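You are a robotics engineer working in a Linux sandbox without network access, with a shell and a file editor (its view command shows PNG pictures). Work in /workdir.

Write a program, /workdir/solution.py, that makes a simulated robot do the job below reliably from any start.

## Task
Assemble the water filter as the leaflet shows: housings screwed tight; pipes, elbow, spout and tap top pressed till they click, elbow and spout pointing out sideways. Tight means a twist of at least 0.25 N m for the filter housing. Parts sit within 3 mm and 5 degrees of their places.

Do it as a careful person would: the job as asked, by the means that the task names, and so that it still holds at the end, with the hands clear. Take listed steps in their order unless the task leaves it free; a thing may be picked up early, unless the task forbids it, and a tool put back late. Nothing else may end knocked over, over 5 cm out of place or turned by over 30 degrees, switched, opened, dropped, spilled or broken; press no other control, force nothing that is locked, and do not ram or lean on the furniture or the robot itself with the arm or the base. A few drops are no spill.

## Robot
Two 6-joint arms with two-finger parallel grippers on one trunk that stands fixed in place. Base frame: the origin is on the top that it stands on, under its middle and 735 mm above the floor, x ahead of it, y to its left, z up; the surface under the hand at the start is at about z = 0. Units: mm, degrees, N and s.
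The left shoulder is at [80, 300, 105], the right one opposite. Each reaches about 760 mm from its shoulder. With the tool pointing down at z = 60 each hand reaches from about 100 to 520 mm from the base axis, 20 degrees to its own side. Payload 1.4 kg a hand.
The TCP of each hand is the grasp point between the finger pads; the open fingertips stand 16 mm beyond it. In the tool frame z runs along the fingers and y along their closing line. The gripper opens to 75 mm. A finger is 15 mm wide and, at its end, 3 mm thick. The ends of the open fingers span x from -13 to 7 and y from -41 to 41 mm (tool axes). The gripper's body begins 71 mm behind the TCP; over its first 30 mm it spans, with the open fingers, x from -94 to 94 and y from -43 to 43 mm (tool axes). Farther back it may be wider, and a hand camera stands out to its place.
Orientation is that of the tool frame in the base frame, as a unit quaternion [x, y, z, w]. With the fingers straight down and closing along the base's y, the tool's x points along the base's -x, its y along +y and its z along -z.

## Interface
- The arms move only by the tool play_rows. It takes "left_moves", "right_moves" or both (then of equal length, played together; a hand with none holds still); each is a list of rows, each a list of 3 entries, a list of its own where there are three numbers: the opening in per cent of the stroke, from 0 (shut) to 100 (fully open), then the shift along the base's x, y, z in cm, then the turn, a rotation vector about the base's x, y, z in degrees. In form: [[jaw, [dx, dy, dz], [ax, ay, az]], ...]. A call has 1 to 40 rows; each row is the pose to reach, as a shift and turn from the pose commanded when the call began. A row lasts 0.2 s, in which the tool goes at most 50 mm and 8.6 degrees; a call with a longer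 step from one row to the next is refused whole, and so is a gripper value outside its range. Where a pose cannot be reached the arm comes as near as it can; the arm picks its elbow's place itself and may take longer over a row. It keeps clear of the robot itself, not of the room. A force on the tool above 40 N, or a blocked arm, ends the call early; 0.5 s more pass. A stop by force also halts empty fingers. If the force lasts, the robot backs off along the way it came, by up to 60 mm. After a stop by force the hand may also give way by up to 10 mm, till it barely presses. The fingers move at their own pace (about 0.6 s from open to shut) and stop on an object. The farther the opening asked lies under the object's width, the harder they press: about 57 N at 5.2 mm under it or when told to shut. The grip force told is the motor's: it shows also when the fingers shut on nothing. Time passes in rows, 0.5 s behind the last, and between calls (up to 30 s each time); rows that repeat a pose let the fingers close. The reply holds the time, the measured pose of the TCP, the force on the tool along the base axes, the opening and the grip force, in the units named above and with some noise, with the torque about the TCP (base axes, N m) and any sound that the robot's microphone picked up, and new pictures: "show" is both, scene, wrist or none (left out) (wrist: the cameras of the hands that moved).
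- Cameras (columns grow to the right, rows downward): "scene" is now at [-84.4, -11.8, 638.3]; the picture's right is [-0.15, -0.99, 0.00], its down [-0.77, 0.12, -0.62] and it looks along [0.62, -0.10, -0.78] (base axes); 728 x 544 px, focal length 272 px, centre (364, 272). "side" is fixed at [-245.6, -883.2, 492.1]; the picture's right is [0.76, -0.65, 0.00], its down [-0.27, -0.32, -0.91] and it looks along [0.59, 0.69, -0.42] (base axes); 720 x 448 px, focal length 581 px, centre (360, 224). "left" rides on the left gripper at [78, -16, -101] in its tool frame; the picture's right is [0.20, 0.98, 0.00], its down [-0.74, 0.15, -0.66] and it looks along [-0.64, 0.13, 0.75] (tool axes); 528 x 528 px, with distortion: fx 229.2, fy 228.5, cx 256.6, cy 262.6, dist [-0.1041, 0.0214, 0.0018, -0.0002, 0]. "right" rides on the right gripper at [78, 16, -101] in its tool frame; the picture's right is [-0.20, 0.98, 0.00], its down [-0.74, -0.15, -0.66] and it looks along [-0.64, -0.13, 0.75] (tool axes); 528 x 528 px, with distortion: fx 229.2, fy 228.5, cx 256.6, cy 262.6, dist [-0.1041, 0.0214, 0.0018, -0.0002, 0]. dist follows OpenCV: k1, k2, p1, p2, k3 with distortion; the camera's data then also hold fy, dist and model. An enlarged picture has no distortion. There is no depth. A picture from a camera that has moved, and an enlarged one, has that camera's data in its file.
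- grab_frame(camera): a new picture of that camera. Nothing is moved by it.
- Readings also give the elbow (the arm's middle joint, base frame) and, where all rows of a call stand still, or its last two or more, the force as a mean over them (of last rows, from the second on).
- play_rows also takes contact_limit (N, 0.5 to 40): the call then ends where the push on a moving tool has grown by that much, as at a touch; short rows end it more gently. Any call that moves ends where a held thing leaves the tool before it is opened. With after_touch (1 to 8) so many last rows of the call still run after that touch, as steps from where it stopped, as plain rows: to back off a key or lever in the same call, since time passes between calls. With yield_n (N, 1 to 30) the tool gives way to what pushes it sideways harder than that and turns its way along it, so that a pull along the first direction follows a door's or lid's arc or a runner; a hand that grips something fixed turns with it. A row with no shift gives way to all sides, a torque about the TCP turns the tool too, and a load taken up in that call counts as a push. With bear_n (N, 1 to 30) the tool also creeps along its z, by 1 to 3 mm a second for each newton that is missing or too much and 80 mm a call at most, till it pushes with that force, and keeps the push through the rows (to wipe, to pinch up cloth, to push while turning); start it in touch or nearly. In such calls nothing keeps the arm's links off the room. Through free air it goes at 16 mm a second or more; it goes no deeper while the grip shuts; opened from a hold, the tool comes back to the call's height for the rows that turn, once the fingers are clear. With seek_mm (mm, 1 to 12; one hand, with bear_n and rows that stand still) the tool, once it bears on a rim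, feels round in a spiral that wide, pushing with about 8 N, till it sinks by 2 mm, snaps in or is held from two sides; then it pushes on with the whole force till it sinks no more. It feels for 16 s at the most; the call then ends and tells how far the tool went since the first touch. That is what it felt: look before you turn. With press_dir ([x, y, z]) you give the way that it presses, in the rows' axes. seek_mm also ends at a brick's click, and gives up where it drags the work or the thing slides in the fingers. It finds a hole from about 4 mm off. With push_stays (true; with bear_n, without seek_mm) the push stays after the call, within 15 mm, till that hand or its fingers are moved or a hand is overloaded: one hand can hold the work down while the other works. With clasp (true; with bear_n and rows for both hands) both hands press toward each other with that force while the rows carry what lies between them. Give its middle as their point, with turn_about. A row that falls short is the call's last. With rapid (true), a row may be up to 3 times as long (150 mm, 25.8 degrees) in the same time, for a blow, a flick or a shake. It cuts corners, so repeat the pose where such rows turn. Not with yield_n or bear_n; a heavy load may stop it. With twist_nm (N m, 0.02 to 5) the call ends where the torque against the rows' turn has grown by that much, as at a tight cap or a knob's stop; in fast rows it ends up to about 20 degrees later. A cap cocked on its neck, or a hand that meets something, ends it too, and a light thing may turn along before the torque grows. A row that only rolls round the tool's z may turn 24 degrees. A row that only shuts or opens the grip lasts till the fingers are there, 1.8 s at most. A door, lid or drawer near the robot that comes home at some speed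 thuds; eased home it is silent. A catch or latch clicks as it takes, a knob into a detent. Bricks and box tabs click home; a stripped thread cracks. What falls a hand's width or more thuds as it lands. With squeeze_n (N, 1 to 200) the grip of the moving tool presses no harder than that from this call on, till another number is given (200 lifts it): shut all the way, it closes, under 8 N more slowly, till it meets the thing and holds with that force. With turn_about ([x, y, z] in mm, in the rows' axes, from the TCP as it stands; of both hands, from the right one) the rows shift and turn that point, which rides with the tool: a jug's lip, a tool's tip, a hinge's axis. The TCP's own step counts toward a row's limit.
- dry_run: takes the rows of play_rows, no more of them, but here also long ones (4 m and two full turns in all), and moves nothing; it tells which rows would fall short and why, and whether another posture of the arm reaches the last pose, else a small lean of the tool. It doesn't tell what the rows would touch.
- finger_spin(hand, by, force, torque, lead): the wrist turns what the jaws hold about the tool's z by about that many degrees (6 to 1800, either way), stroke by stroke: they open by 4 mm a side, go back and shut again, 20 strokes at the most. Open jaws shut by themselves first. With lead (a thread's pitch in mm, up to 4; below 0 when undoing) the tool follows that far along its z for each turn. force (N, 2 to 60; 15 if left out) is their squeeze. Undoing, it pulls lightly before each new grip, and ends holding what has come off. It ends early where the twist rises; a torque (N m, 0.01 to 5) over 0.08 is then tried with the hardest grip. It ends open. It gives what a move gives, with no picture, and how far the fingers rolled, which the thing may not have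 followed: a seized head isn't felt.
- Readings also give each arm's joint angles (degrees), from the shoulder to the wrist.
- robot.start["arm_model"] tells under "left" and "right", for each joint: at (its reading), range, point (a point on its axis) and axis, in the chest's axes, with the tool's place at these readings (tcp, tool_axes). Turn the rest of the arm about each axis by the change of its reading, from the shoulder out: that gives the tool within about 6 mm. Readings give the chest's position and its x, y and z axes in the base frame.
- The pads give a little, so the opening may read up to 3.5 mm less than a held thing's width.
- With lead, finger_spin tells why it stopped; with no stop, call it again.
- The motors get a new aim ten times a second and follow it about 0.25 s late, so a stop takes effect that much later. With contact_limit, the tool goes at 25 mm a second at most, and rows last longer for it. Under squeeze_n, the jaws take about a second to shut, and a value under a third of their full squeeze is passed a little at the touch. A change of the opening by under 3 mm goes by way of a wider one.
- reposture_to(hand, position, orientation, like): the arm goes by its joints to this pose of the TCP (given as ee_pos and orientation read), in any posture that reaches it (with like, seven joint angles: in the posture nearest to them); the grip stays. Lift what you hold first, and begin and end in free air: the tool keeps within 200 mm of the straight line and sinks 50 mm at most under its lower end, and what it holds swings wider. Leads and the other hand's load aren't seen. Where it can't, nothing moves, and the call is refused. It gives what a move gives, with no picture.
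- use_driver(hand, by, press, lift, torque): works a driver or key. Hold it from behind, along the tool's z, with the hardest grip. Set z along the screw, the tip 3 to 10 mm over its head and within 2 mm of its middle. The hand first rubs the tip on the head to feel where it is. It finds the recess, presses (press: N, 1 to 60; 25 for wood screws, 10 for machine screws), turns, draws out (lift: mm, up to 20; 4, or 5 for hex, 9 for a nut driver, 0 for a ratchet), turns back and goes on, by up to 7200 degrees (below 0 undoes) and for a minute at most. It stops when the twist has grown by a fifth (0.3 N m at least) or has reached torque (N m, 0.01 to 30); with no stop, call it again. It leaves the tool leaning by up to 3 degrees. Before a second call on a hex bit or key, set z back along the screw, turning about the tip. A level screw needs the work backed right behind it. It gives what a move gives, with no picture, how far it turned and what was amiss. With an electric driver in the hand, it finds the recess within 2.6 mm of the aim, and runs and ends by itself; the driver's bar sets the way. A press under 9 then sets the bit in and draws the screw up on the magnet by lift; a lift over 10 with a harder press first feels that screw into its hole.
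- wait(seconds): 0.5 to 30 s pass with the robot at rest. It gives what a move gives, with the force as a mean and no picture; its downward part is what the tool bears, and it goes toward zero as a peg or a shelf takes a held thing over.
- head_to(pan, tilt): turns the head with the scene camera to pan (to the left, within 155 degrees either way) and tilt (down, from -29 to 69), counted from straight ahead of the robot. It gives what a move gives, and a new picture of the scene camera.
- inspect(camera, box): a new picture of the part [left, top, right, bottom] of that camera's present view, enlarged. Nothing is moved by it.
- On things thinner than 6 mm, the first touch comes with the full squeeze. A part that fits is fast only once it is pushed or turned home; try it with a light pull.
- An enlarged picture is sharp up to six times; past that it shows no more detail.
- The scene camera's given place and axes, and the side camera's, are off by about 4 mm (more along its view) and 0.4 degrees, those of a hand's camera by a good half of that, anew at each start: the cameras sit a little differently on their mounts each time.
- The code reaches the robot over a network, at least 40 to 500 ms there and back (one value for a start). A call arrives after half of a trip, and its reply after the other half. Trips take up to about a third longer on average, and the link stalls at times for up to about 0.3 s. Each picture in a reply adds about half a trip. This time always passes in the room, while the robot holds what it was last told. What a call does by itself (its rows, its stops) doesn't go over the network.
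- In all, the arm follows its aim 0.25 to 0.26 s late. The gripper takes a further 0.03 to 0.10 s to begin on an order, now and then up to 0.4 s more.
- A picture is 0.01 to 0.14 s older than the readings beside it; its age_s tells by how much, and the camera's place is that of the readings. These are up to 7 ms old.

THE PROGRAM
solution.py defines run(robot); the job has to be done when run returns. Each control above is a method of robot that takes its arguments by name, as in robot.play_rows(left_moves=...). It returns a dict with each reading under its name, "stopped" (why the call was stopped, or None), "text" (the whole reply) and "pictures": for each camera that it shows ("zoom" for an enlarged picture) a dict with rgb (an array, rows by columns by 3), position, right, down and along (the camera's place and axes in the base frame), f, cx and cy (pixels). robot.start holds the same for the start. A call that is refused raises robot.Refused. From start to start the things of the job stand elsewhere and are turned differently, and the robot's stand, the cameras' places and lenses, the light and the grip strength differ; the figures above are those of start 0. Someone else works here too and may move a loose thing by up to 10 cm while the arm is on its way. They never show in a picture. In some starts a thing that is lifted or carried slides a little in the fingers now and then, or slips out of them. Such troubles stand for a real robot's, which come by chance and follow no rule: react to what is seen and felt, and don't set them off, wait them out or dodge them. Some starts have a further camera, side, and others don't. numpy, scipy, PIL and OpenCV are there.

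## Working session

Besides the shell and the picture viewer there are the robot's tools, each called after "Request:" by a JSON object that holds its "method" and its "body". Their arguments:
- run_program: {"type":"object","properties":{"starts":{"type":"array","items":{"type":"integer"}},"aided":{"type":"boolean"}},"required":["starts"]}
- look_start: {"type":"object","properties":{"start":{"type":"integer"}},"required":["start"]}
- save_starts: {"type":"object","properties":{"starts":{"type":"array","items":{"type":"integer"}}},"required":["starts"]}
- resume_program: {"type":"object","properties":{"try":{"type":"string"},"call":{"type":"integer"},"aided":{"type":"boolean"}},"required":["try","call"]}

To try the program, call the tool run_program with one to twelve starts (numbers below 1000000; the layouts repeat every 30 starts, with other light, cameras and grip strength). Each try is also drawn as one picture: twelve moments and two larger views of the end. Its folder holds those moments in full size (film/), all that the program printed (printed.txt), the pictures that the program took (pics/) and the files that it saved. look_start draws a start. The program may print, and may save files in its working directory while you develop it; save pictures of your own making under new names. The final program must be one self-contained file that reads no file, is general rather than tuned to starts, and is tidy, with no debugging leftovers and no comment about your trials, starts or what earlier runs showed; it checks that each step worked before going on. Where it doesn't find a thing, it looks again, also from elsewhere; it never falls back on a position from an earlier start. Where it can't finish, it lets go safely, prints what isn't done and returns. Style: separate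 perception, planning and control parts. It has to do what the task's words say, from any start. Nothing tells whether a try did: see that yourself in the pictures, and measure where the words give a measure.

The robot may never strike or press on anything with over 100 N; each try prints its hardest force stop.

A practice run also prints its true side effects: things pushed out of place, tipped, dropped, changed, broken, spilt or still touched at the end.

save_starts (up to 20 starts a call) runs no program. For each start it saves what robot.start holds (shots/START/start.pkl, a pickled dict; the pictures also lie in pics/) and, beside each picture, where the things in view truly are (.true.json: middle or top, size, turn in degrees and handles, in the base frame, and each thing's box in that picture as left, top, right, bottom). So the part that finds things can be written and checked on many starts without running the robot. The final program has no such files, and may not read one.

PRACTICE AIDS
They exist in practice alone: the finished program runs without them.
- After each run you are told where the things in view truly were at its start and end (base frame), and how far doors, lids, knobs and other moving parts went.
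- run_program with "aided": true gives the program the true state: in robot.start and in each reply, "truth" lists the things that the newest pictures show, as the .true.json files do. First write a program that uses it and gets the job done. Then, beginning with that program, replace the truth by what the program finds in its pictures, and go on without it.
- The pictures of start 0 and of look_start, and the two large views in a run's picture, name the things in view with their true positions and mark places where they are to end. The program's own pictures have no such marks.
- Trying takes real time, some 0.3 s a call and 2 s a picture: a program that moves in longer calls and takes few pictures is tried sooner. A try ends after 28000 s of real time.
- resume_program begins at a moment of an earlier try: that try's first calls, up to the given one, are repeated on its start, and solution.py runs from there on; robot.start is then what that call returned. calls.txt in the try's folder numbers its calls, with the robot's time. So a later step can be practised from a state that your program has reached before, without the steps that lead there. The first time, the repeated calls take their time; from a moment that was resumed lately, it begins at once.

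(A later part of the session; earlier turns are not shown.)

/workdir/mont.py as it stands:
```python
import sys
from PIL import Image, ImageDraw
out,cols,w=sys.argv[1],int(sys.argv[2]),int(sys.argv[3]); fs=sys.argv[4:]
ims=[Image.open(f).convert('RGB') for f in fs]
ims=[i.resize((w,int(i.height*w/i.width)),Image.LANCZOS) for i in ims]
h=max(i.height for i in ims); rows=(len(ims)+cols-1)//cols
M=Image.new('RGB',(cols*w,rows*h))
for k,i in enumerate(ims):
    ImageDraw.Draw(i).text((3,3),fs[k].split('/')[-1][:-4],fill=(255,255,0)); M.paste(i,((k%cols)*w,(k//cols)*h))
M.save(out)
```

View /workdir/v/m.png

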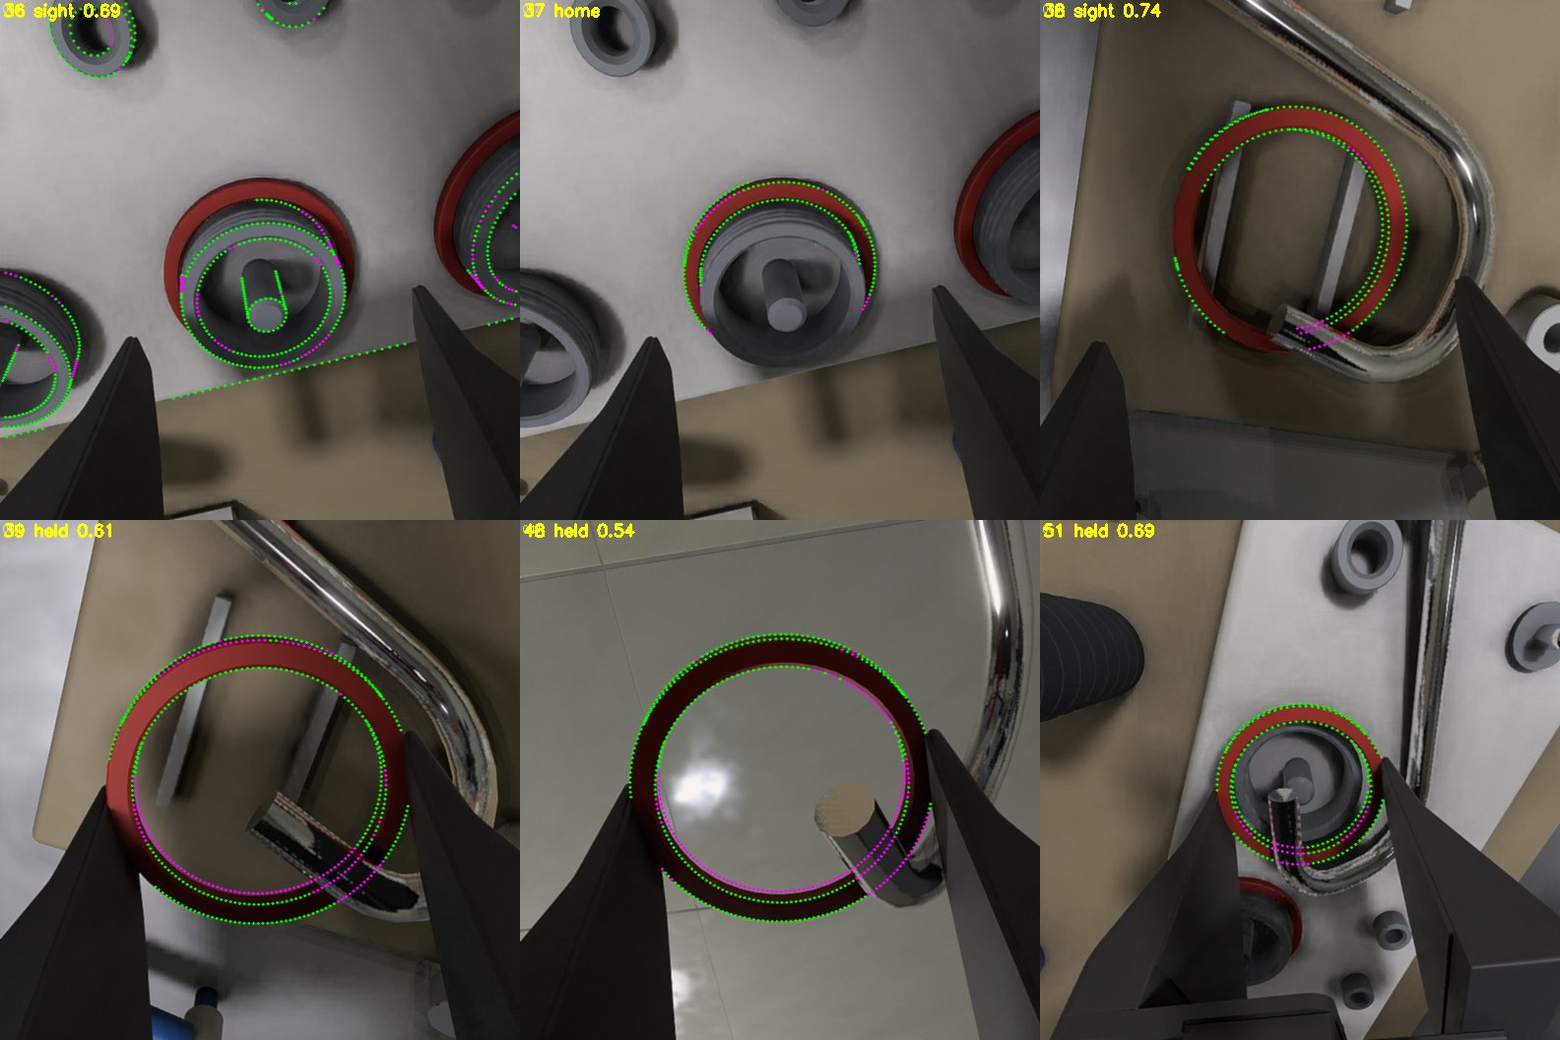

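```bash
cd /workdir && awk '/^STEP 10/{p=1} /^STEP 11/{p=0} p' runs/019_start15/log.txt | grep -v "glide\|look prior\|tiles\|^survey\|drift\|slipped?" | sed -e 's/ cpu.*//' | cut -c1-150 | sed -n 12,32p; echo ======; awk '/^STEP 5/{p=1} /^STEP 6/{p=0} p' runs/019_start13/log.txt | grep -v "look prior\|tiles\|^survey\|slipped?\|hand costs\|head cost\|aligned" | sed -e 's/ cpu.*//' | cut -c1-150 | sed -n 14,75p
```

```text
  at [4.83 -0.21 120.7]
 TROUBLE the housing does not come to stand over its place [call 819 t 1800
   held 0.40 [0.78 0.41 -0.31] [0.44 -0.30 0.37] #305
  onward 2.40 final [568.8 67.6 52.1] [0.01 0.00 1.00]
   held 0.49 [-0.43 -1.45 0.37] [-0.22 -0.17 -0.77] #306
  at [-0.41 0.88 125.2]
   held 0.35 [0.36 0.58 -0.86] [-0.13 0.70 1.11] #307
   sight 0.45 chi 3 [-1.73 -2.38 0.11] [0.03 0.03 -0.30] #308
  at [1.87 -5.27 15.4]
   head cost 0.96
  entered [-0.45 0.02 9.42] of 13.20
  push 5.00 [0.63 0.70 7.71] read [5.00 -0.20 10.3] 54.60
  stroke left 3.67 105.00 tilt 60.00 z 115.27
   sight 0.28 chi 6 [-2.07 -1.38 1.03] [-0.11 -0.09 0.22] #309
   sight 0.14 chi 8 [-18.0 -10.9 -1.38] [0.62 0.55 -3.34] #310
 TROUBLE the base is not where it was [call 850 t 1855
  stroke left 3.67 105.00 tilt 60.00 z 115.27
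   sight 0.26 chi 5 [-1.81 -0.14 0.67] [-0.05 -0.06 0.35] #319
   sight 0.17 chi 4 [10.5 8.07 -1.12] [0.08 0.48 -2.92] #320
 TROUBLE the base is not where it was [call 865 t 1875
  stroke left 3.67 105.00 tilt 60.00 z 115.27
======
   glide [-0.88 2.36 -3.46] dq [-0.05 0.41 -0.27 -0.92 0.08 -0.18]
   glide [-0.42 -0.26 -5.11] dq [0.01 0.30 0.55 0.45 -0.16 -0.11]
   glide [0.06 1.21 2.80] dq [-0.16 -0.29 -0.14 -0.30 -0.35 -0.20]
 TROUBLE the orange resin cartridge does not come to stand over its place [call 184 t 446
   held 0.42 [-1.89 -0.46 -0.10] [-1.31 -2.83 2.13] #87
  onward 0.69 final [375.5 -58.9 47.5] [-0.00 -0.01 1.00]
   held 0.46 [-2.79 1.32 2.16] [-0.13 2.78 -0.19] #88
   sight 0.60 chi 5 [0.39 0.21 -0.36] [0.08 -0.28 -0.01] #89
  at [-5.27 -1.61 38.9]
   glide [-1.17 -0.17 2.11] dq [0.08 -0.24 -0.08 -0.21 0.02 0.28]
   held 0.44 [-0.23 0.05 -0.13] [-0.05 -0.29 -0.03] #90
   sight 0.62 chi 4 [0.08 0.27 -0.10] [0.00 -0.18 0.01] #91
  at [0.78 -0.86 31.6]
   glide [1.83 -2.14 3.58] dq [-0.04 -0.21 -0.12 0.63 -0.12 -0.12]
  entered [3.08 2.47 24.5] of 24.10
  push 3.50 [-1.49 -0.51 24.4] read [3.60 -6.00 7.00] 34.60
  push 3.50 [2.82 1.01 24.2] read [-5.00 9.10 -1.10] 34.60
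   glide [0.61 -0.62 0.25] dq [-0.03 0.05 -0.06 0.15 -0.06 0.02]
   held 0.46 [0.08 0.13 0.06] [-0.30 -0.00 -0.01] #92
   sight 0.62 chi 1 [-0.02 0.16 -0.08] [-0.02 -0.14 -0.01] #93
  at [0.58 0.91 29.3]
   TWICE orang 0.46 0.01 along 0.05 [-0.01 0.06 -0.01] [0.02 0.01 0.02] #94
   glide [2.34 -3.59 3.42] dq [0.13 -0.01 -0.28 0.80 0.34 -0.15]
  entered [4.38 3.45 24.4] of 24.10
   glide [-0.22 -0.74 -0.90] dq [0.07 -0.11 0.44 0.54 0.02 -0.04]
   held 0.43 [-0.10 -0.07 0.31] [0.13 0.20 0.09] #95
   sight 0.57 chi 1 [-0.30 0.01 0.08] [-0.05 -0.10 -0.02] #96
  at [1.13 0.28 27.8]
   TWICE orang 0.43 0.01 along -0.01 [0.01 -0.03 -0.01] [-0.04 0.04 -0.03] #97
   glide [2.43 -3.98 3.12] dq [0.13 0.11 -0.39 0.74 0.32 -0.03]
  entered [4.78 3.46 24.1] of 24.10
   glide [-0.73 0.00 0.85] dq [0.05 -0.12 -0.01 -0.10 -0.04 -0.17]
   held 0.46 [-0.23 -0.10 0.05] [0.03 0.15 0.21] #98
   sight 0.62 chi 0 [0.27 -0.17 -0.02] [0.02 -0.03 -0.03] #99
  at [0.53 0.60 30.1]
   glide [2.66 -3.18 3.31] dq [0.07 0.07 -0.41 0.61 0.39 0.19]
  entered [4.50 5.11 24.2] of 24.10
   glide [0.20 -0.73 -4.15] dq [0.04 0.14 0.70 0.79 0.01 -0.02]
   drift [0.04 -0.14 -0.70 0.79 0.01 -0.02] [0.10 -0.18 -0.81 0.03 -0.04 0.02]
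   glide [-2.68 2.23 -5.01] dq [0.08 0.14 0.49 -0.39 -0.01 -0.11]
   glide [-0.80 -0.79 -2.68] dq [0.15 0.27 0.10 0.05 0.27 0.31]
   held 0.44 [0.07 0.10 -0.01] [-0.06 -0.16 -0.16] #100
   sight 0.56 chi 0 [-0.23 -0.17 -0.09] [0.03 -0.02 -0.01] #101
  at [-0.39 -2.03 26.5]
   glide [1.79 -2.25 3.49] dq [0.02 0.16 -0.76 -0.06 0.16 0.23]
  entered [2.13 0.77 24.2] of 24.10
  push 3.50 [-0.70 -0.42 24.0] read [4.30 -5.20 4.60] 34.60
  push 3.50 [-0.83 -0.70 23.6] read [2.40 -1.50 4.80] 34.60
   glide [0.72 1.86 0.41] dq [-0.19 -0.15 0.08 -0.12 -0.18 -0.13]
   held 0.48 [0.03 -0.05 0.01] [-0.01 -0.01 0.09] #102
   sight 0.61 chi 1 [0.52 0.51 -0.06] [0.00 -0.01 0.04] #103
  at [-2.69 0.59 29.5]
   glide [0.52 -1.08 3.18] dq [0.04 -0.12 -0.34 -0.02 0.06 -0.03]
  entered [0.18 1.43 23.9] of 24.10
  push 3.50 [-2.13 1.16 24.3] read [3.40 -5.00 6.00] 34.60
  push 3.50 [-0.74 0.56 24.0] read [1.30 0.20 6.40] 34.60
   glide [-0.60 0.00 -1.45] dq [0.04 0.15 0.00 -0.14 0.05 0.23]
   held 0.48 [-0.20 -0.10 0.08] [0.12 0.10 0.13] #104
   sight 0.56 chi 1 [-0.38 -0.42 -0.02] [-0.02 -0.01 -0.02] #105
  at [0.87 -0.96 27.6]
   glide [2.90 -3.05 3.45] dq [-0.04 -0.01 -0.29 0.75 -0.03 -0.11]
  entered [5.35 3.20 24.4] of 24.10
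```

```bash
cd /workdir && python3 mont.py v/m.png 3 520 runs/019_start13/dbg/087.jpg runs/019_start13/dbg/090.jpg runs/019_start13/dbg/094.jpg runs/019_start13/dbg/097.jpg runs/019_start15/dbg/309.jpg runs/019_start15/dbg/307.jpg; awk '/^STEP 3/{p=1} /^STEP 4/{p=0} p' runs/019_start4/log.txt | grep  "held\|entered\|push\|TWICE\|leg\|TROUBLE" | sed -e 's/ cpu.*//' | cut -c1-150 | head -40
```

```text
  leg right 3.19 final tilt 45 > 44 w 36.00 at [188.8 316.8 50.0] [call 120 t 304
 TROUBLE the right arm fell short of a pose [call 128 t 327
  leg left 1.58 final tilt 15 > 15 w 36.00 at [188.1 316.1 50.3] [call 141 t 339
   held 0.39 [-3.77 0.77 2.20] [-0.08 1.98 -0.24] #66
   held 0.38 [-0.08 0.84 0.32] [-1.06 -0.23 -0.09] #67
   held 0.38 [0.12 0.01 0.22] [-0.31 -0.13 0.08] #69
  entered [-0.23 -0.17 23.8] of 24.10
  push 3.50 [1.17 -1.29 23.6] read [-2.70 3.70 0.80] 34.90
  push 3.50 [-0.94 0.77 23.5] read [1.00 -4.50 4.90] 34.90
   held 0.40 [0.15 -0.89 -0.23] [1.78 -0.25 1.16] #71
   TWICE white 0.47 0.02 along -0.03 [0.01 -0.03 0.02] [0.02 -0.03 -0.01] #73
  entered [0.07 0.01 24.2] of 24.10
  push 3.50 [0.32 -0.04 24.0] read [2.80 -4.00 5.90] 34.90
  push 3.50 [-0.15 -0.16 23.6] read [-1.80 0.30 2.40] 34.90
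   held 0.46 [-0.13 -0.08 0.15] [-0.09 0.05 0.10] #74
   TWICE white 0.38 0.13 along -6.60 [-3.10 -1.77 5.84] [3.79 -1.57 -0.25] #76
  entered [1.12 -0.48 24.0] of 24.10
  push 3.50 [-1.83 0.70 24.0] read [3.60 -5.40 5.50] 34.90
  push 3.50 [0.07 -0.54 23.7] read [2.50 1.10 7.00] 34.90
   held 0.46 [0.10 -0.19 -0.06] [0.14 0.10 0.14] #77
  entered [1.50 0.00 24.0] of 24.10
  push 3.50 [-0.20 4.43 23.5] read [0.00 -0.70 4.80] 34.90
  push 3.50 [1.33 2.93 23.6] read [0.60 0.70 3.50] 34.90
   held 0.46 [-0.17 0.09 0.03] [-0.23 0.00 -0.02] #79
  entered [0.50 -1.71 23.9] of 24.10
  push 3.50 [-0.85 -1.27 23.6] read [2.90 -5.50 5.20] 34.90
  push 3.50 [-0.36 -0.97 23.9] read [2.50 -3.90 3.60] 34.90
   held 0.45 [0.21 -0.11 -0.11] [0.12 0.03 0.07] #81
  entered [0.61 0.98 24.2] of 24.10
  push 3.50 [-1.54 0.43 23.8] read [4.00 -5.30 5.60] 34.90
  push 3.50 [0.34 -0.68 23.4] read [-3.70 4.30 2.90] 34.90
   held 0.48 [-0.55 0.13 -0.64] [-0.05 -0.33 -0.11] #83
  entered [0.81 -1.11 24.2] of 24.10
  push 3.50 [1.30 -1.38 24.2] read [0.80 -0.10 3.80] 34.90
  push 3.50 [0.76 -0.43 24.1] read [-1.40 -1.10 4.70] 34.90
 TROUBLE the white sediment cartridge does not go in [call 214 t 490
   held 0.60 [5.60 -0.18 -3.52] [0.20 1.66 0.34] #93
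   held 0.73 [-0.16 0.06 0.53] [0.08 0.04 -0.04] #94
  leg left 1.08 final tilt 30 > 30 w 36.00 at [141.9 -67.3 50.0] [call 235 t 520
   held 0.76 [-1.32 0.18 0.75] [-0.22 -0.11 0.09] #96
```

View /workdir/v/m.png

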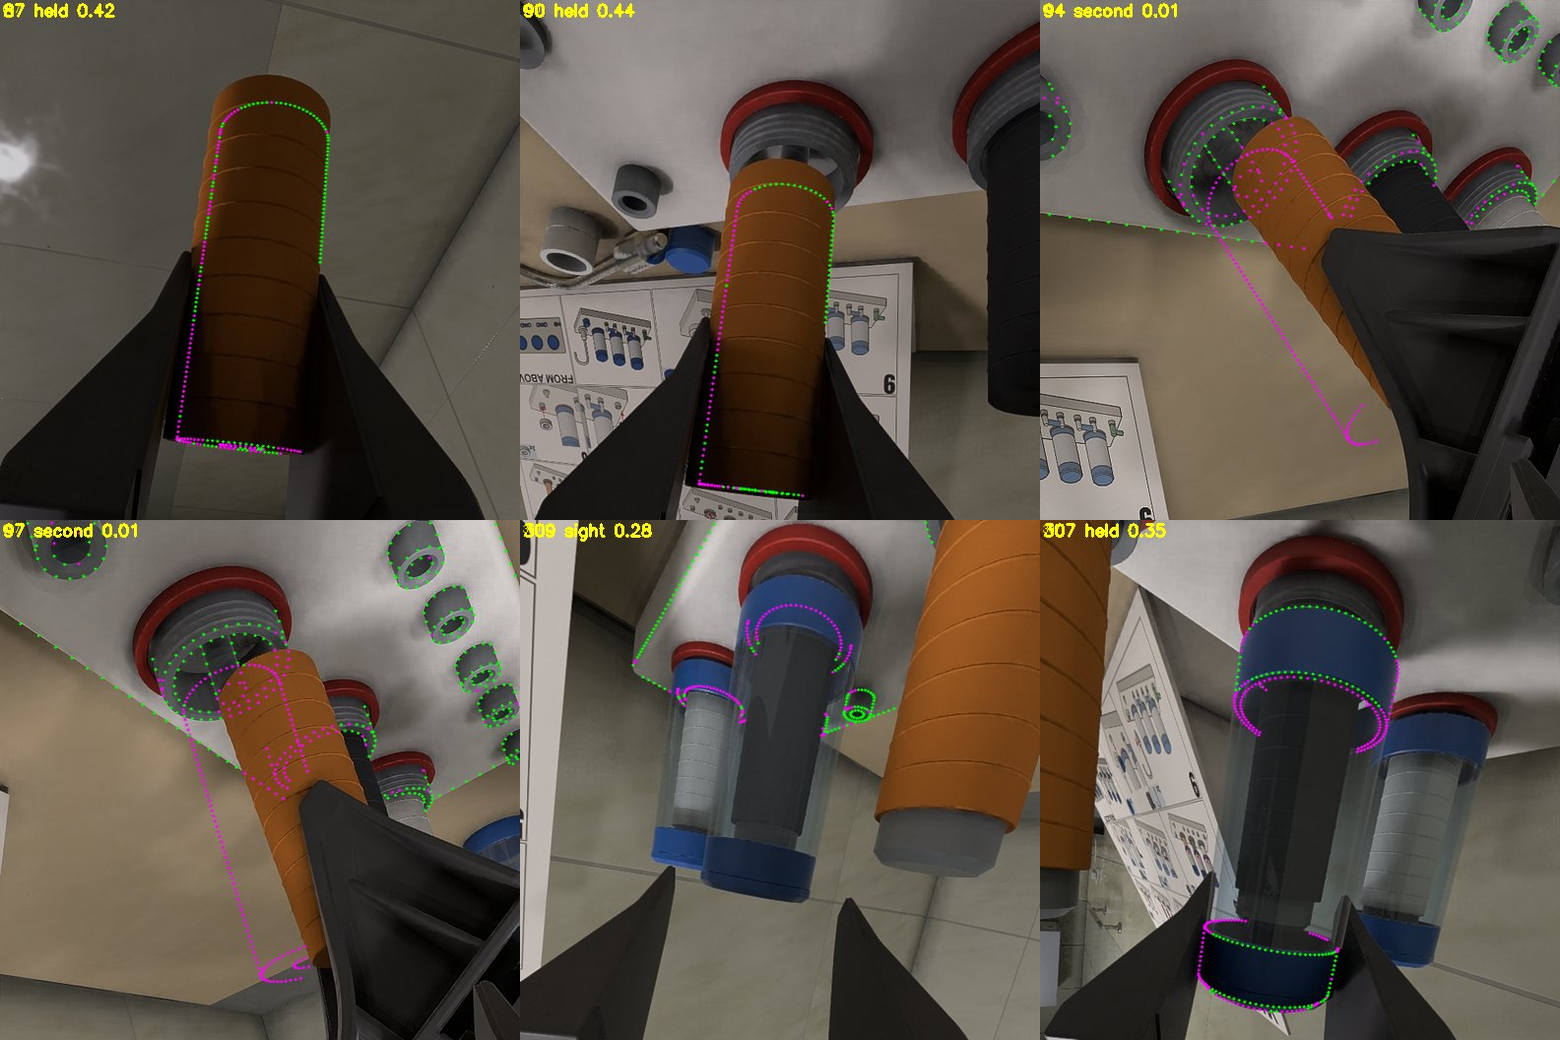

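```bash
cd /workdir && awk '/^STEP 5/{p=1} /^STEP 6/{p=0} p' runs/019_start13/log.txt | sed -e 's/ cpu.*//' | cut -c1-150 | sed -n 1,14p; awk '/^STEP 3/{p=1} /^STEP 4/{p=0} p' runs/019_start4/log.txt | grep -v "^survey" | sed -e 's/ cpu.*//' | cut -c1-150 | sed -n 8,24p; cat src/s30_vision.py
```

```text
STEP 5 orange resin cartridge [call 171 t 414
  leg left 1.88 final tilt 31 > 30 w 36.00 at [525.7 316.7 61.4] [call 171 t 414
   look prior 0.79 151.54 ((0.79 151.51))
   sight 0.78 chi 0 [-0.25 -0.03 0.16] [0.03 -0.30 -0.01] #75
   examined orange resin cartridge (1.43) moved [1.75 -0.41 0.92] 0.39
   glide [2.50 1.66 2.98] dq [0.10 -0.29 0.08 0.68 0.83 -0.43]
   glide [-0.78 1.15 -1.28] dq [-0.08 0.10 0.05 -0.11 0.12 0.06]
   glide [1.63 -0.68 1.68] dq [0.03 -0.06 -0.14 0.23 -0.09 0.14]
   gripped 34.60 of 36.00
   held 0.58 [-4.90 1.66 5.46] [1.77 5.70 -0.78] #76
  onward 0.72 final [375.8 -58.4 47.9] [0.00 -0.01 1.00]
   held 0.50 [0.56 1.26 1.66] [0.43 0.50 -0.97] #77
   sight 0.68 chi 2 [-0.19 -1.07 -0.75] [0.07 -0.06 -0.16] #78
  at [-5.78 -1.31 35.1]
   glide [0.01 -0.51 9.74] dq [0.06 -0.79 0.43 0.69 0.35 -0.02]
   TEXT 127 (right hand out of reach, approached as far as the arm can: row 4 (row 4: the arm would meet the other arm; short by 4.0 mm and 0.0 degree
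 TROUBLE the right arm fell short of a pose [call 128 t 327
   tiles #57
  leg left 1.58 final tilt 15 > 15 w 36.00 at [188.1 316.1 50.3] [call 141 t 339
   look prior 0.51 59.38 ((0.57 79.35) (0.41 33.38))
   sight 0.49 chi 0 [2.80 1.48 -0.82] [1.07 -1.89 -0.02] #65
   examined white sediment cartridge (1.04) moved [2.50 4.15 2.12] 2.19
   glide [-1.93 0.56 -2.29] dq [0.45 0.56 0.25 -0.08 0.28 0.47]
   glide [1.25 -1.90 0.41] dq [-0.84 -0.11 -0.03 0.10 -0.38 -1.09]
   drift [0.84 0.11 0.03 0.10 0.38 1.09] [0.08 -0.45 -0.21 -0.02 -0.04 0.19]
   glide [-1.43 -1.56 -1.43] dq [-0.49 0.62 0.03 -0.30 -0.13 -0.67]
   gripped 34.90 of 36.00
   slipped? (0.39 0.39 0.33 0.33 0.16 0.35 0.20 0.27)
   held 0.39 [-3.77 0.77 2.20] [-0.08 1.98 -0.24] #66
  onward 0.26 final [374.5 11.0 48.0] [-0.00 -0.01 1.00]
   slipped? (0.38 0.38 0.31 0.32 0.26 0.29 0.14 0.21)
from s25_catalogue import *  #DEV

# ======================================================================================
# PERCEPTION, LOW LEVEL: pictures, their edges and colours, and fitting shapes to them.
# ======================================================================================

BINS = 8


def ramp(value, low, high):
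    return np.clip((value - low) / (high - low), 0.0, 1.0)


class View:
    """One picture with its camera. T (camera to world) may be replaced by a better estimate."""

    def __init__(self, picture, white=(1.0, 1.0, 1.0)):
        self.rgb = np.ascontiguousarray(picture["rgb"])
        u, _, vt = np.linalg.svd(np.stack([picture["right"], picture["down"], picture["along"]], 1))
        self.told = pose(u @ vt, picture["position"])
        self.T = self.told.copy()
        self.f = np.array([picture["f"], picture.get("fy", picture["f"])], float)
        self.centre = np.array([picture["cx"], picture["cy"]], float) - 0.5
        self.dist = np.asarray(picture.get("dist", np.zeros(5)), float)
        self.size = np.array(self.rgb.shape[1::-1])
        self.white = np.asarray(white, np.float32)
        self.screens, self.blur = [], 1.0
        self._made = {}

    @property
    def eye(self):
        return self.T[:3, 3]

    def halved(self):
        """The same view with half as many pixels each way."""
        half = copy.copy(self)
        half.size, half.f, half.centre, half._made = self.size // 2, self.f / 2, (self.centre - 0.5) / 2, {}
        half.rgb = cv2.resize(self.rgb[:half.size[1] * 2, :half.size[0] * 2], tuple(half.size.tolist()),
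                              interpolation=cv2.INTER_AREA)
        half.blur = 0.6
        return half

    def project(self, points):
        c = (points - self.T[:3, 3]) @ self.T[:3, :3]
        p = c[..., :2] / np.maximum(c[..., 2:], 1e-3)
        if self.dist.any():
            p = np.clip(p, -50.0, 50.0)
            k1, k2, p1, p2, _ = self.dist
            x, y = p[..., 0], p[..., 1]
            r2 = x * x + y * y
            scale = 1 + r2 * (k1 + k2 * r2)
            p = np.stack([x * scale + 2 * p1 * x * y + p2 * (r2 + 2 * x * x),
                          y * scale + 2 * p2 * x * y + p1 * (r2 + 2 * y * y)], -1)
        return p * self.f + self.centre

    def rays(self, pixels):
        p = (np.asarray(pixels, float).reshape(-1, 2) - self.centre) / self.f
        if self.dist.any():
            p = cv2.undistortPoints(p[:, None], np.eye(3), self.dist)[:, 0]
        return unit(np.c_[p, np.ones(len(p))]) @ self.T[:3, :3].T

    def on_plane(self, pixels, height):
        rays = self.rays(pixels)
        return self.eye + rays * ((height - self.eye[2]) / np.minimum(rays[:, 2], -1e-3))[:, None]

    def pixel_size(self, point):
        """Millimetres per pixel at a point."""
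        return max((point - self.eye) @ self.T[:3, 2], 20.0) / self.f[0]

    def table_scale(self):
        """Millimetres per pixel where the middle of the picture meets the table."""
        return min(self.pixel_size(self.on_plane(self.size / 2, 0.0)[0]), 1500.0 / self.f[0])

    def inside(self, pixels, border=2):
        return ((pixels > border) & (pixels < self.size - 1 - border)).all(-1)

    def hidden(self, points, screens=()):
        """Which points are behind the robot (self.screens) or behind further solids."""
        out = np.zeros(len(points), bool)
        for screen in list(self.screens) + list(screens):
            out |= screen.hide(points, self.eye)
        return out

    def covered(self, solids, grow=2):
        """The mask of the pixels in which solids appear."""
        mask = np.zeros(self.rgb.shape[:2], np.uint8)
        for hull in (hull for solid in solids for hull in solid.hulls()):
            if ((hull - self.eye) @ self.T[:3, 2]).min() > 5.0:
                cv2.fillConvexPoly(mask, cv2.convexHull(self.project(hull).clip(-9e3, 9e3).round().astype(np.int32)), 1)
        return cv2.dilate(mask, np.ones((2 * grow + 1,) * 2, np.uint8)) > 0

    def made(self, key, make):
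        if key not in self._made:
            self._made[key] = make()
        return self._made[key]

    def release(self, name):
        self._made = {key: value for key, value in self._made.items() if key[0] != name}

    def colours(self):
        return self.made("colours", lambda: cv2.GaussianBlur(self.rgb.astype(np.float32), (0, 0), self.blur) / self.white)

    def gradients(self):
        def make():
            colours = self.colours()
            scale = 0.125 / math.sqrt(3) / (cv2.blur(colours, (7, 7)) + 14.0)
            vivid = (2.0 * np.eye(3) - 1.0 / 3.0).astype(np.float32)
            return tuple(cv2.transform(cv2.Sobel(colours, cv2.CV_32F, dx, 1 - dx) * scale, vivid) for dx in (1, 0))
        return self.made("gradients", make)

    def tint(self, tint):
        return tint_likeness(self.colours(), tint)

    def edge_maps(self, spread):
        """For each direction of the normal, how strong an edge lies within spread pixels."""
        def crests():
            gx, gy = self.gradients()
            xx, yy, xy = (cv2.GaussianBlur(cv2.transform(p, np.ones((1, 3), np.float32)), (0, 0), 1.0)
                          for p in (gx * gx, gy * gy, gx * gy))
            size, twice = cv2.cartToPolar(xx - yy, 2 * xy)
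            strength = np.sqrt(size)
            nx, ny = cv2.polarToCart(np.full_like(twice, 1.5), twice / 2)
            x, y = np.meshgrid(*(np.arange(n, dtype=np.float32) for n in self.size))
            beside = np.maximum(*(cv2.remap(strength, x + s * nx, y + s * ny, cv2.INTER_LINEAR) for s in (1, -1)))
            return np.where(strength >= beside, saturate(strength), 0.0).astype(np.float32), twice

        def make():
            strength, twice = crests()
            disc = cv2.getStructuringElement(cv2.MORPH_ELLIPSE, (2 * spread + 1,) * 2)
            maps = np.empty((BINS,) + strength.shape, np.uint8)
            for k in range(BINS):
                match = strength * ramp(np.cos(twice - np.float32(2 * math.pi * k / BINS)), 0.55, 0.88)
                maps[k] = cv2.blur(cv2.dilate((255 * match).astype(np.uint8), disc), (spread + 1 | 1,) * 2)
            return maps
        return self.made(("edges", spread), make)


def saturate(strength):
    """Edge contrast (log brightness per pixel) as a share from 0 to 1."""
    square = np.maximum(strength - 0.004, 0.0) ** 2
    return square / (square + 0.016 ** 2)


def tint_likeness(colours, tint):
    """How well white-balanced colours (..., 3) suit a tint, from 0 to 1."""
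    r, g, b = (colours[..., k] + 4.0 for k in range(3))
    if tint == RED:
        return ramp(r / np.maximum(g, b), 1.45, 2.0) * ramp(g / b, 1.75, 1.4)
    if tint == GREEN:
        return ramp(g / np.maximum(r, b), 1.15, 1.45)
    if tint == BLUE:
        return ramp(b / r, 1.35, 1.9) * ramp(b / g, 1.1, 1.3)
    if tint == ORANGE:
        return ramp(r / g, 1.35, 1.6) * ramp(g / b, 1.4, 1.8)
    if tint in (ANY, CHROME):
        return np.ones_like(r)
    neutral = ramp(r / b, 1.42, 1.22) * ramp(b / r, 1.6, 1.3) * ramp(g / np.maximum(r, b), 1.25, 1.1)
    if tint == WHITE:
        return neutral * ramp(g, 35.0, 70.0)
    if tint == BLACK:
        return neutral * ramp(g, 95.0, 60.0)
    return neutral


def sample(image, pixels):
    pixels = pixels.astype(np.float32)
    return cv2.remap(image, pixels[..., 0], pixels[..., 1], cv2.INTER_LINEAR, borderMode=cv2.BORDER_REPLICATE)


class Outline:
    """The visible edge points of a shape in a view; with screens None, also those hidden or out of the picture."""

    def __init__(self, view, shape, T, screens=(), spacing=5.0):
        size = view.pixel_size(apply(T, shape.middle))
        step = 2.0 ** (round(2 * math.log2(np.clip(spacing * size, 0.7, 8.0))) / 2)
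        local, tangents, outward, tints, bounds = shape.outline(apply(inverse(T), view.eye), step)
        points, R = apply(T, local), T[:3, :3]
        around = view.project(points[:, None] + 0.1 * np.r_[np.zeros((1, 3)), np.eye(3)])
        pixels, slopes = around[:, 0], (around[:, 1:] - around[:, :1]) / 0.1
        along = np.einsum("nk,nkj->nj", tangents @ R.T, slopes)
        normals = unit(np.c_[along[:, 1], -along[:, 0]])
        pull = np.einsum("nkj,nj->nk", slopes, normals)
        flip = np.where(np.sum(pull * (outward @ R.T), 1) < 0, -1.0, 1.0)[:, None]
        weights = np.clip(norm(along) * size, 0.15, 1.0)
        keep = (points - view.eye) @ view.T[:3, 2] > 10.0
        if screens is not None:
            keep &= view.inside(pixels)
            keep[keep] = ~view.hidden(points[keep] + 1.5 * unit(view.eye - points[keep]), screens)
        self.view, self.size, self.step = view, size, step
        self.share = weights[keep].sum() / max(weights.sum(), 1e-6)
        self.local, self.points, self.pixels = local[keep], points[keep], pixels[keep]
        self.normals, self.pull = (normals * flip)[keep], (pull * flip)[keep]
        shaded = (tints == WHITE) & (norm(points - view.eye) < 140.0)
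        self.tints, self.bounds, self.weights = np.where(shaded, NEUTRAL, tints)[keep], bounds[keep], weights[keep]

    def __len__(self):
        return len(self.pixels)

    def edges(self, span):
        """Edge crests along each normal within span pixels: offsets and how far they can be trusted."""
        shiny = (self.tints == CHROME) & self.bounds
        beyond = 3 + round(2.5 / self.size) if shiny.any() else 0
        steps, count = np.arange(-span - 1, span + 2 + beyond), 2 * span + 1
        pixels = self.pixels[:, None] + steps[:, None] * self.normals[:, None]
        gx, gy = (sample(g, pixels) for g in self.view.gradients())
        nx, ny = (self.normals[:, k, None, None].astype(np.float32) for k in (0, 1))
        across, along = norm(gx * nx + gy * ny), norm(gx * ny - gy * nx)
        before, here, after = (across[:, k:k + count] for k in range(3))
        crest = (here > before) & (here >= after)
        offsets = steps[1:count + 1] + crest * (after - before) / np.maximum(2 * (2 * here - before - after), 1e-9)
        trust = crest * saturate(here) * ramp(along[:, 1:count + 1] / (here + 1e-9), 0.9, 0.4)
        if beyond:
            # Chrome is full of mirrored edges: its true border has a calm background beside it.
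            unrest = np.max([across[shiny, k:k + count] for k in range(4, beyond + 3)], 0)
            trust[shiny] *= 0.15 + 0.85 * ramp(unrest / (here[shiny] + 0.01), 1.1, 0.45)
        tints = set(self.tints.tolist()) - {ANY, CHROME}
        if tints:
            colours = sample(self.view.colours(), pixels[:, 1:count + 1] - 2.0 * self.normals[:, None])
            for tint in tints:
                rows = self.tints == tint
                trust[rows] *= 0.15 + 0.85 * tint_likeness(colours[rows], tint)
        return offsets, trust

    def support(self, slack=1.5):
        """For each point, how well an edge of the picture runs through it."""
        if not len(self):
            return np.zeros(0)
        offsets, trust = self.edges(int(2 * slack) + 1)
        return (trust * np.exp(-0.5 * (offsets / slack) ** 2)).max(1)

    def lengths(self):
        """The length (mm) that each point stands for; inner edges count for less."""
        return self.weights * np.where(self.bounds, 1.0, 0.6) * self.step

    def rate(self, support):
        """From the support of each point (..., n) to a share. The weakest third of the outline, by place
        or by direction, counts extra, so that a mere pair of straight lines does not pass for a part."""
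        lengths, offsets = self.lengths(), self.pixels - self.pixels.mean(0)
        axis = np.linalg.eigh(offsets.T @ offsets)[1][:, 1]
        along = offsets @ axis
        place = np.minimum(3 * (along - along.min()) / (np.ptp(along) + 1e-6), 2).astype(int)
        way = np.round(np.arctan2(self.normals @ axis, self.normals @ (-axis[1], axis[0])) / math.pi * 3).astype(int) % 3
        groups = np.c_[np.ones(len(self)), np.eye(3)[place], np.eye(3)[way]] * lengths[:, None]
        groups = groups[:, groups.sum(0) > 0.07 * lengths.sum()]
        shares = support @ (groups / (groups.sum(0) + 0.5)).astype(np.float32)
        return (0.6 * shares[..., 0] + 0.4 * shares.min(-1)) * lengths.sum() / (lengths.sum() + 8.0)

    def tally(self, slack=1.5):
        """The length (mm) of the outline that lies on edges, and its whole visible length."""
        if len(self) < 4:
            return np.zeros(2)
        return np.array([self.rate(self.support(slack)), 1.0]) * self.lengths().sum()

    def search(self, shifts, maps):
        """The score on a view's edge maps for each shift (pixels) of the whole outline."""
        if len(self) < 4:
            return np.zeros(len(shifts))
        bins = np.round(np.arctan2(self.normals[:, 1], self.normals[:, 0]) / math.pi * BINS).astype(np.int32) % BINS
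        width, height = self.view.size
        x, y = (np.round(self.pixels[:, k]).astype(np.int32) + np.round(shifts[:, k, None]).astype(np.int32)
                for k in (0, 1))
        found = maps.reshape(-1)[(bins * height + y.clip(0, height - 1)) * width + x.clip(0, width - 1)]
        found[(x < 0) | (x >= width) | (y < 0) | (y >= height)] = 60
        return self.rate(found) / 255


def information(shift_mm, turn_deg, axes=np.eye(3)):
    """Inverse covariance of a pose step from standard deviations along and about the given axes."""
    out = np.zeros((6, 6))
    out[:3, :3] = axes @ np.diag(np.broadcast_to(shift_mm, 3).astype(float) ** -2) @ axes.T
    out[3:, 3:] = axes @ np.diag((np.broadcast_to(turn_deg, 3) * DEG) ** -2) @ axes.T
    return out


def depth_blur(view, point, share):
    """The covariance of an error in the distance of a point, as a share of it, which a picture cannot reveal."""
    error = np.r_[share * (point - view.eye), 0.0, 0.0, 0.0]
    return np.outer(error, error)


def fit_pose(T, outlines_at, expected, firmness, widths=(6.0, 3.0, 1.5, 1.0), blur=np.zeros((6, 6))):
    """Moves the pose T till the outlines that it gives lie on edges, held toward the expected pose.
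    Returns the pose and the information that the pictures gave, which is limited by the covariance blur."""
    gained = np.zeros((6, 6))
    for width in widths:
        terms = []
        for outline in outlines_at(T):
            if len(outline) > 3:
                slopes = np.c_[outline.pull, np.cross(outline.points - T[:3, 3], outline.pull)]
                terms.append((slopes, outline.weights) + outline.edges(int(2.5 * width) + 2))
        if not terms:
            break
        slopes, weights, offsets, trust = (np.concatenate(v) for v in zip(*terms))
        rows, columns = np.nonzero(trust > 0.02)
        offsets, trust = offsets[rows, columns], trust[rows, columns]
        step, away = np.zeros(6), difference(T, expected)
        for sigma in width * np.array([1.0, 1.0, 0.8, 0.8, 0.65, 0.65]):
            belief = trust * np.exp(-0.5 * ((offsets - (slopes @ step)[rows]) / sigma) ** 2)
            total = np.bincount(rows, belief, len(slopes))
            aim = np.bincount(rows, belief * offsets, len(slopes)) / (total + 1e-9)
            weighted = slopes.T * (weights * total / (total + 0.15) / (2.0 * sigma) ** 2)
            weighted = np.linalg.solve(np.eye(6) + weighted @ slopes @ blur, weighted)
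            gained = weighted @ slopes
            step = np.linalg.solve(gained + firmness, weighted @ aim - firmness @ away)
        T = nudged(T, step)
    return T, gained
```

```bash
cd /workdir && cat src/devlog.py | cut -c1-220; ls runs/019_start13/pics | sed -n 100,112p; python3 mont.py v/m.png 3 520 runs/019_start13/dbg/075.jpg runs/019_start13/dbg/076.jpg runs/019_start13/dbg/077.jpg runs/019_start4/dbg/065.jpg runs/019_start4/dbg/066.jpg runs/019_start4/dbg/076.jpg
```

```text
import numpy as np, cv2, time, os, pickle, resource
from PIL import Image
_F=[None,0,None]
def fmt(a):
    if isinstance(a,np.ndarray): return '['+' '.join(f'{v:.2f}' if abs(v)<10 else f'{v:.1f}' for v in a.ravel())+']'
    if isinstance(a,(float,np.floating)): return f'{a:.2f}'
    if isinstance(a,(list,tuple)): return '('+' '.join(fmt(x) for x in a)+')'
    return str(a)
def log(*a):
    if _F[0] is None: _F[0]=open('log.txt','w')
    print(*[fmt(x) for x in a],file=_F[0],flush=True)
def show(name,view,outlines):
    _F[1]+=1
    im=view.rgb.copy()
    for o in outlines:
        k=view.f[0]/o.view.f[0]
        for p,v in zip(o.pixels,o.support()):
            cv2.circle(im,tuple(np.round(((p+.5)*k-.5)*8).astype(int).tolist()),7,(0,255,0) if v>.4 else (255,0,255),-1,cv2.LINE_AA,3)
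    cv2.putText(im,f'{_F[1]} {name}',(3,16),0,.55,(255,255,0),2)
    os.makedirs('dbg',exist_ok=True); Image.fromarray(im).save(f'dbg/{_F[1]:03d}.jpg',quality=85)
    return f'#{_F[1]}'
class Tap:
    def __init__(self,robot,calls=0):
        self._r=robot; self.calls=calls; self.start=robot.start; self.Refused=robot.Refused; self.time=0.; self.deadline=1e9; self.truth=None; _F[2]=self
    def __getattr__(self,name):
        f=getattr(self._r,name)
        def call(**kw):
            if self.time>self.deadline and name=='inspect': raise TimeoutError()
            self.calls+=1
            r=f(**kw); self.time=r.get('time',self.time); self.truth=r.get('truth')
            if name not in('inspect','grab_frame','head_to'):
                extra=[l[:230] for l in r['text'].split('\n') if l.strip() and not l.startswith(('left_','right_','chest','head ','time','left joints allow','right joints allow','stops so far'))]
                if extra: log('   TEXT',self.calls,extra)
            return r
        return call
def now():
    t=_F[2]
    return f'[call {t.calls} t {t.time:.0f} cpu {time.process_time():.0f} mem {resource.getrusage(0).ru_maxrss//1024}]' if t else ''
def _named(g):
    out={}
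    for k,v in g.items():
        if isinstance(v,type) and v.__module__==g['View'].__module__ or type(v).__name__ in('Kind','Shape','Block','Rods','Obstacles') or k=='PARKED': out[k]=v
    return out
def checkpoint(job,g):
    if _F[2] is None: return
    ids={id(v):k for k,v in _named(g).items()}; ids[id(_F[2])]='robot'
    class P(pickle.Pickler):
        def persistent_id(s,o): return ids.get(id(o),'none' if type(o) is dict and o is getattr(job.eyes.head,'_made',None) else None)
    os.makedirs('ck',exist_ok=True)
    with open(f'ck/{_F[2].calls}.pkl','wb') as f: P(f).dump(job)
def restore(path,g,robot):
    names=_named(g); names['robot']=robot; names['none']={}
    class U(pickle.Unpickler):
        def persistent_load(s,k): return names[k]
    return U(open(path,'rb')).load()
159_zoom.png
165_zoom.json
165_zoom.png
167_zoom.json
167_zoom.png
179_scene.json
179_scene.png
180_zoom.json
180_zoom.png
181_zoom.json
181_zoom.png
182_zoom.json
182_zoom.png
```

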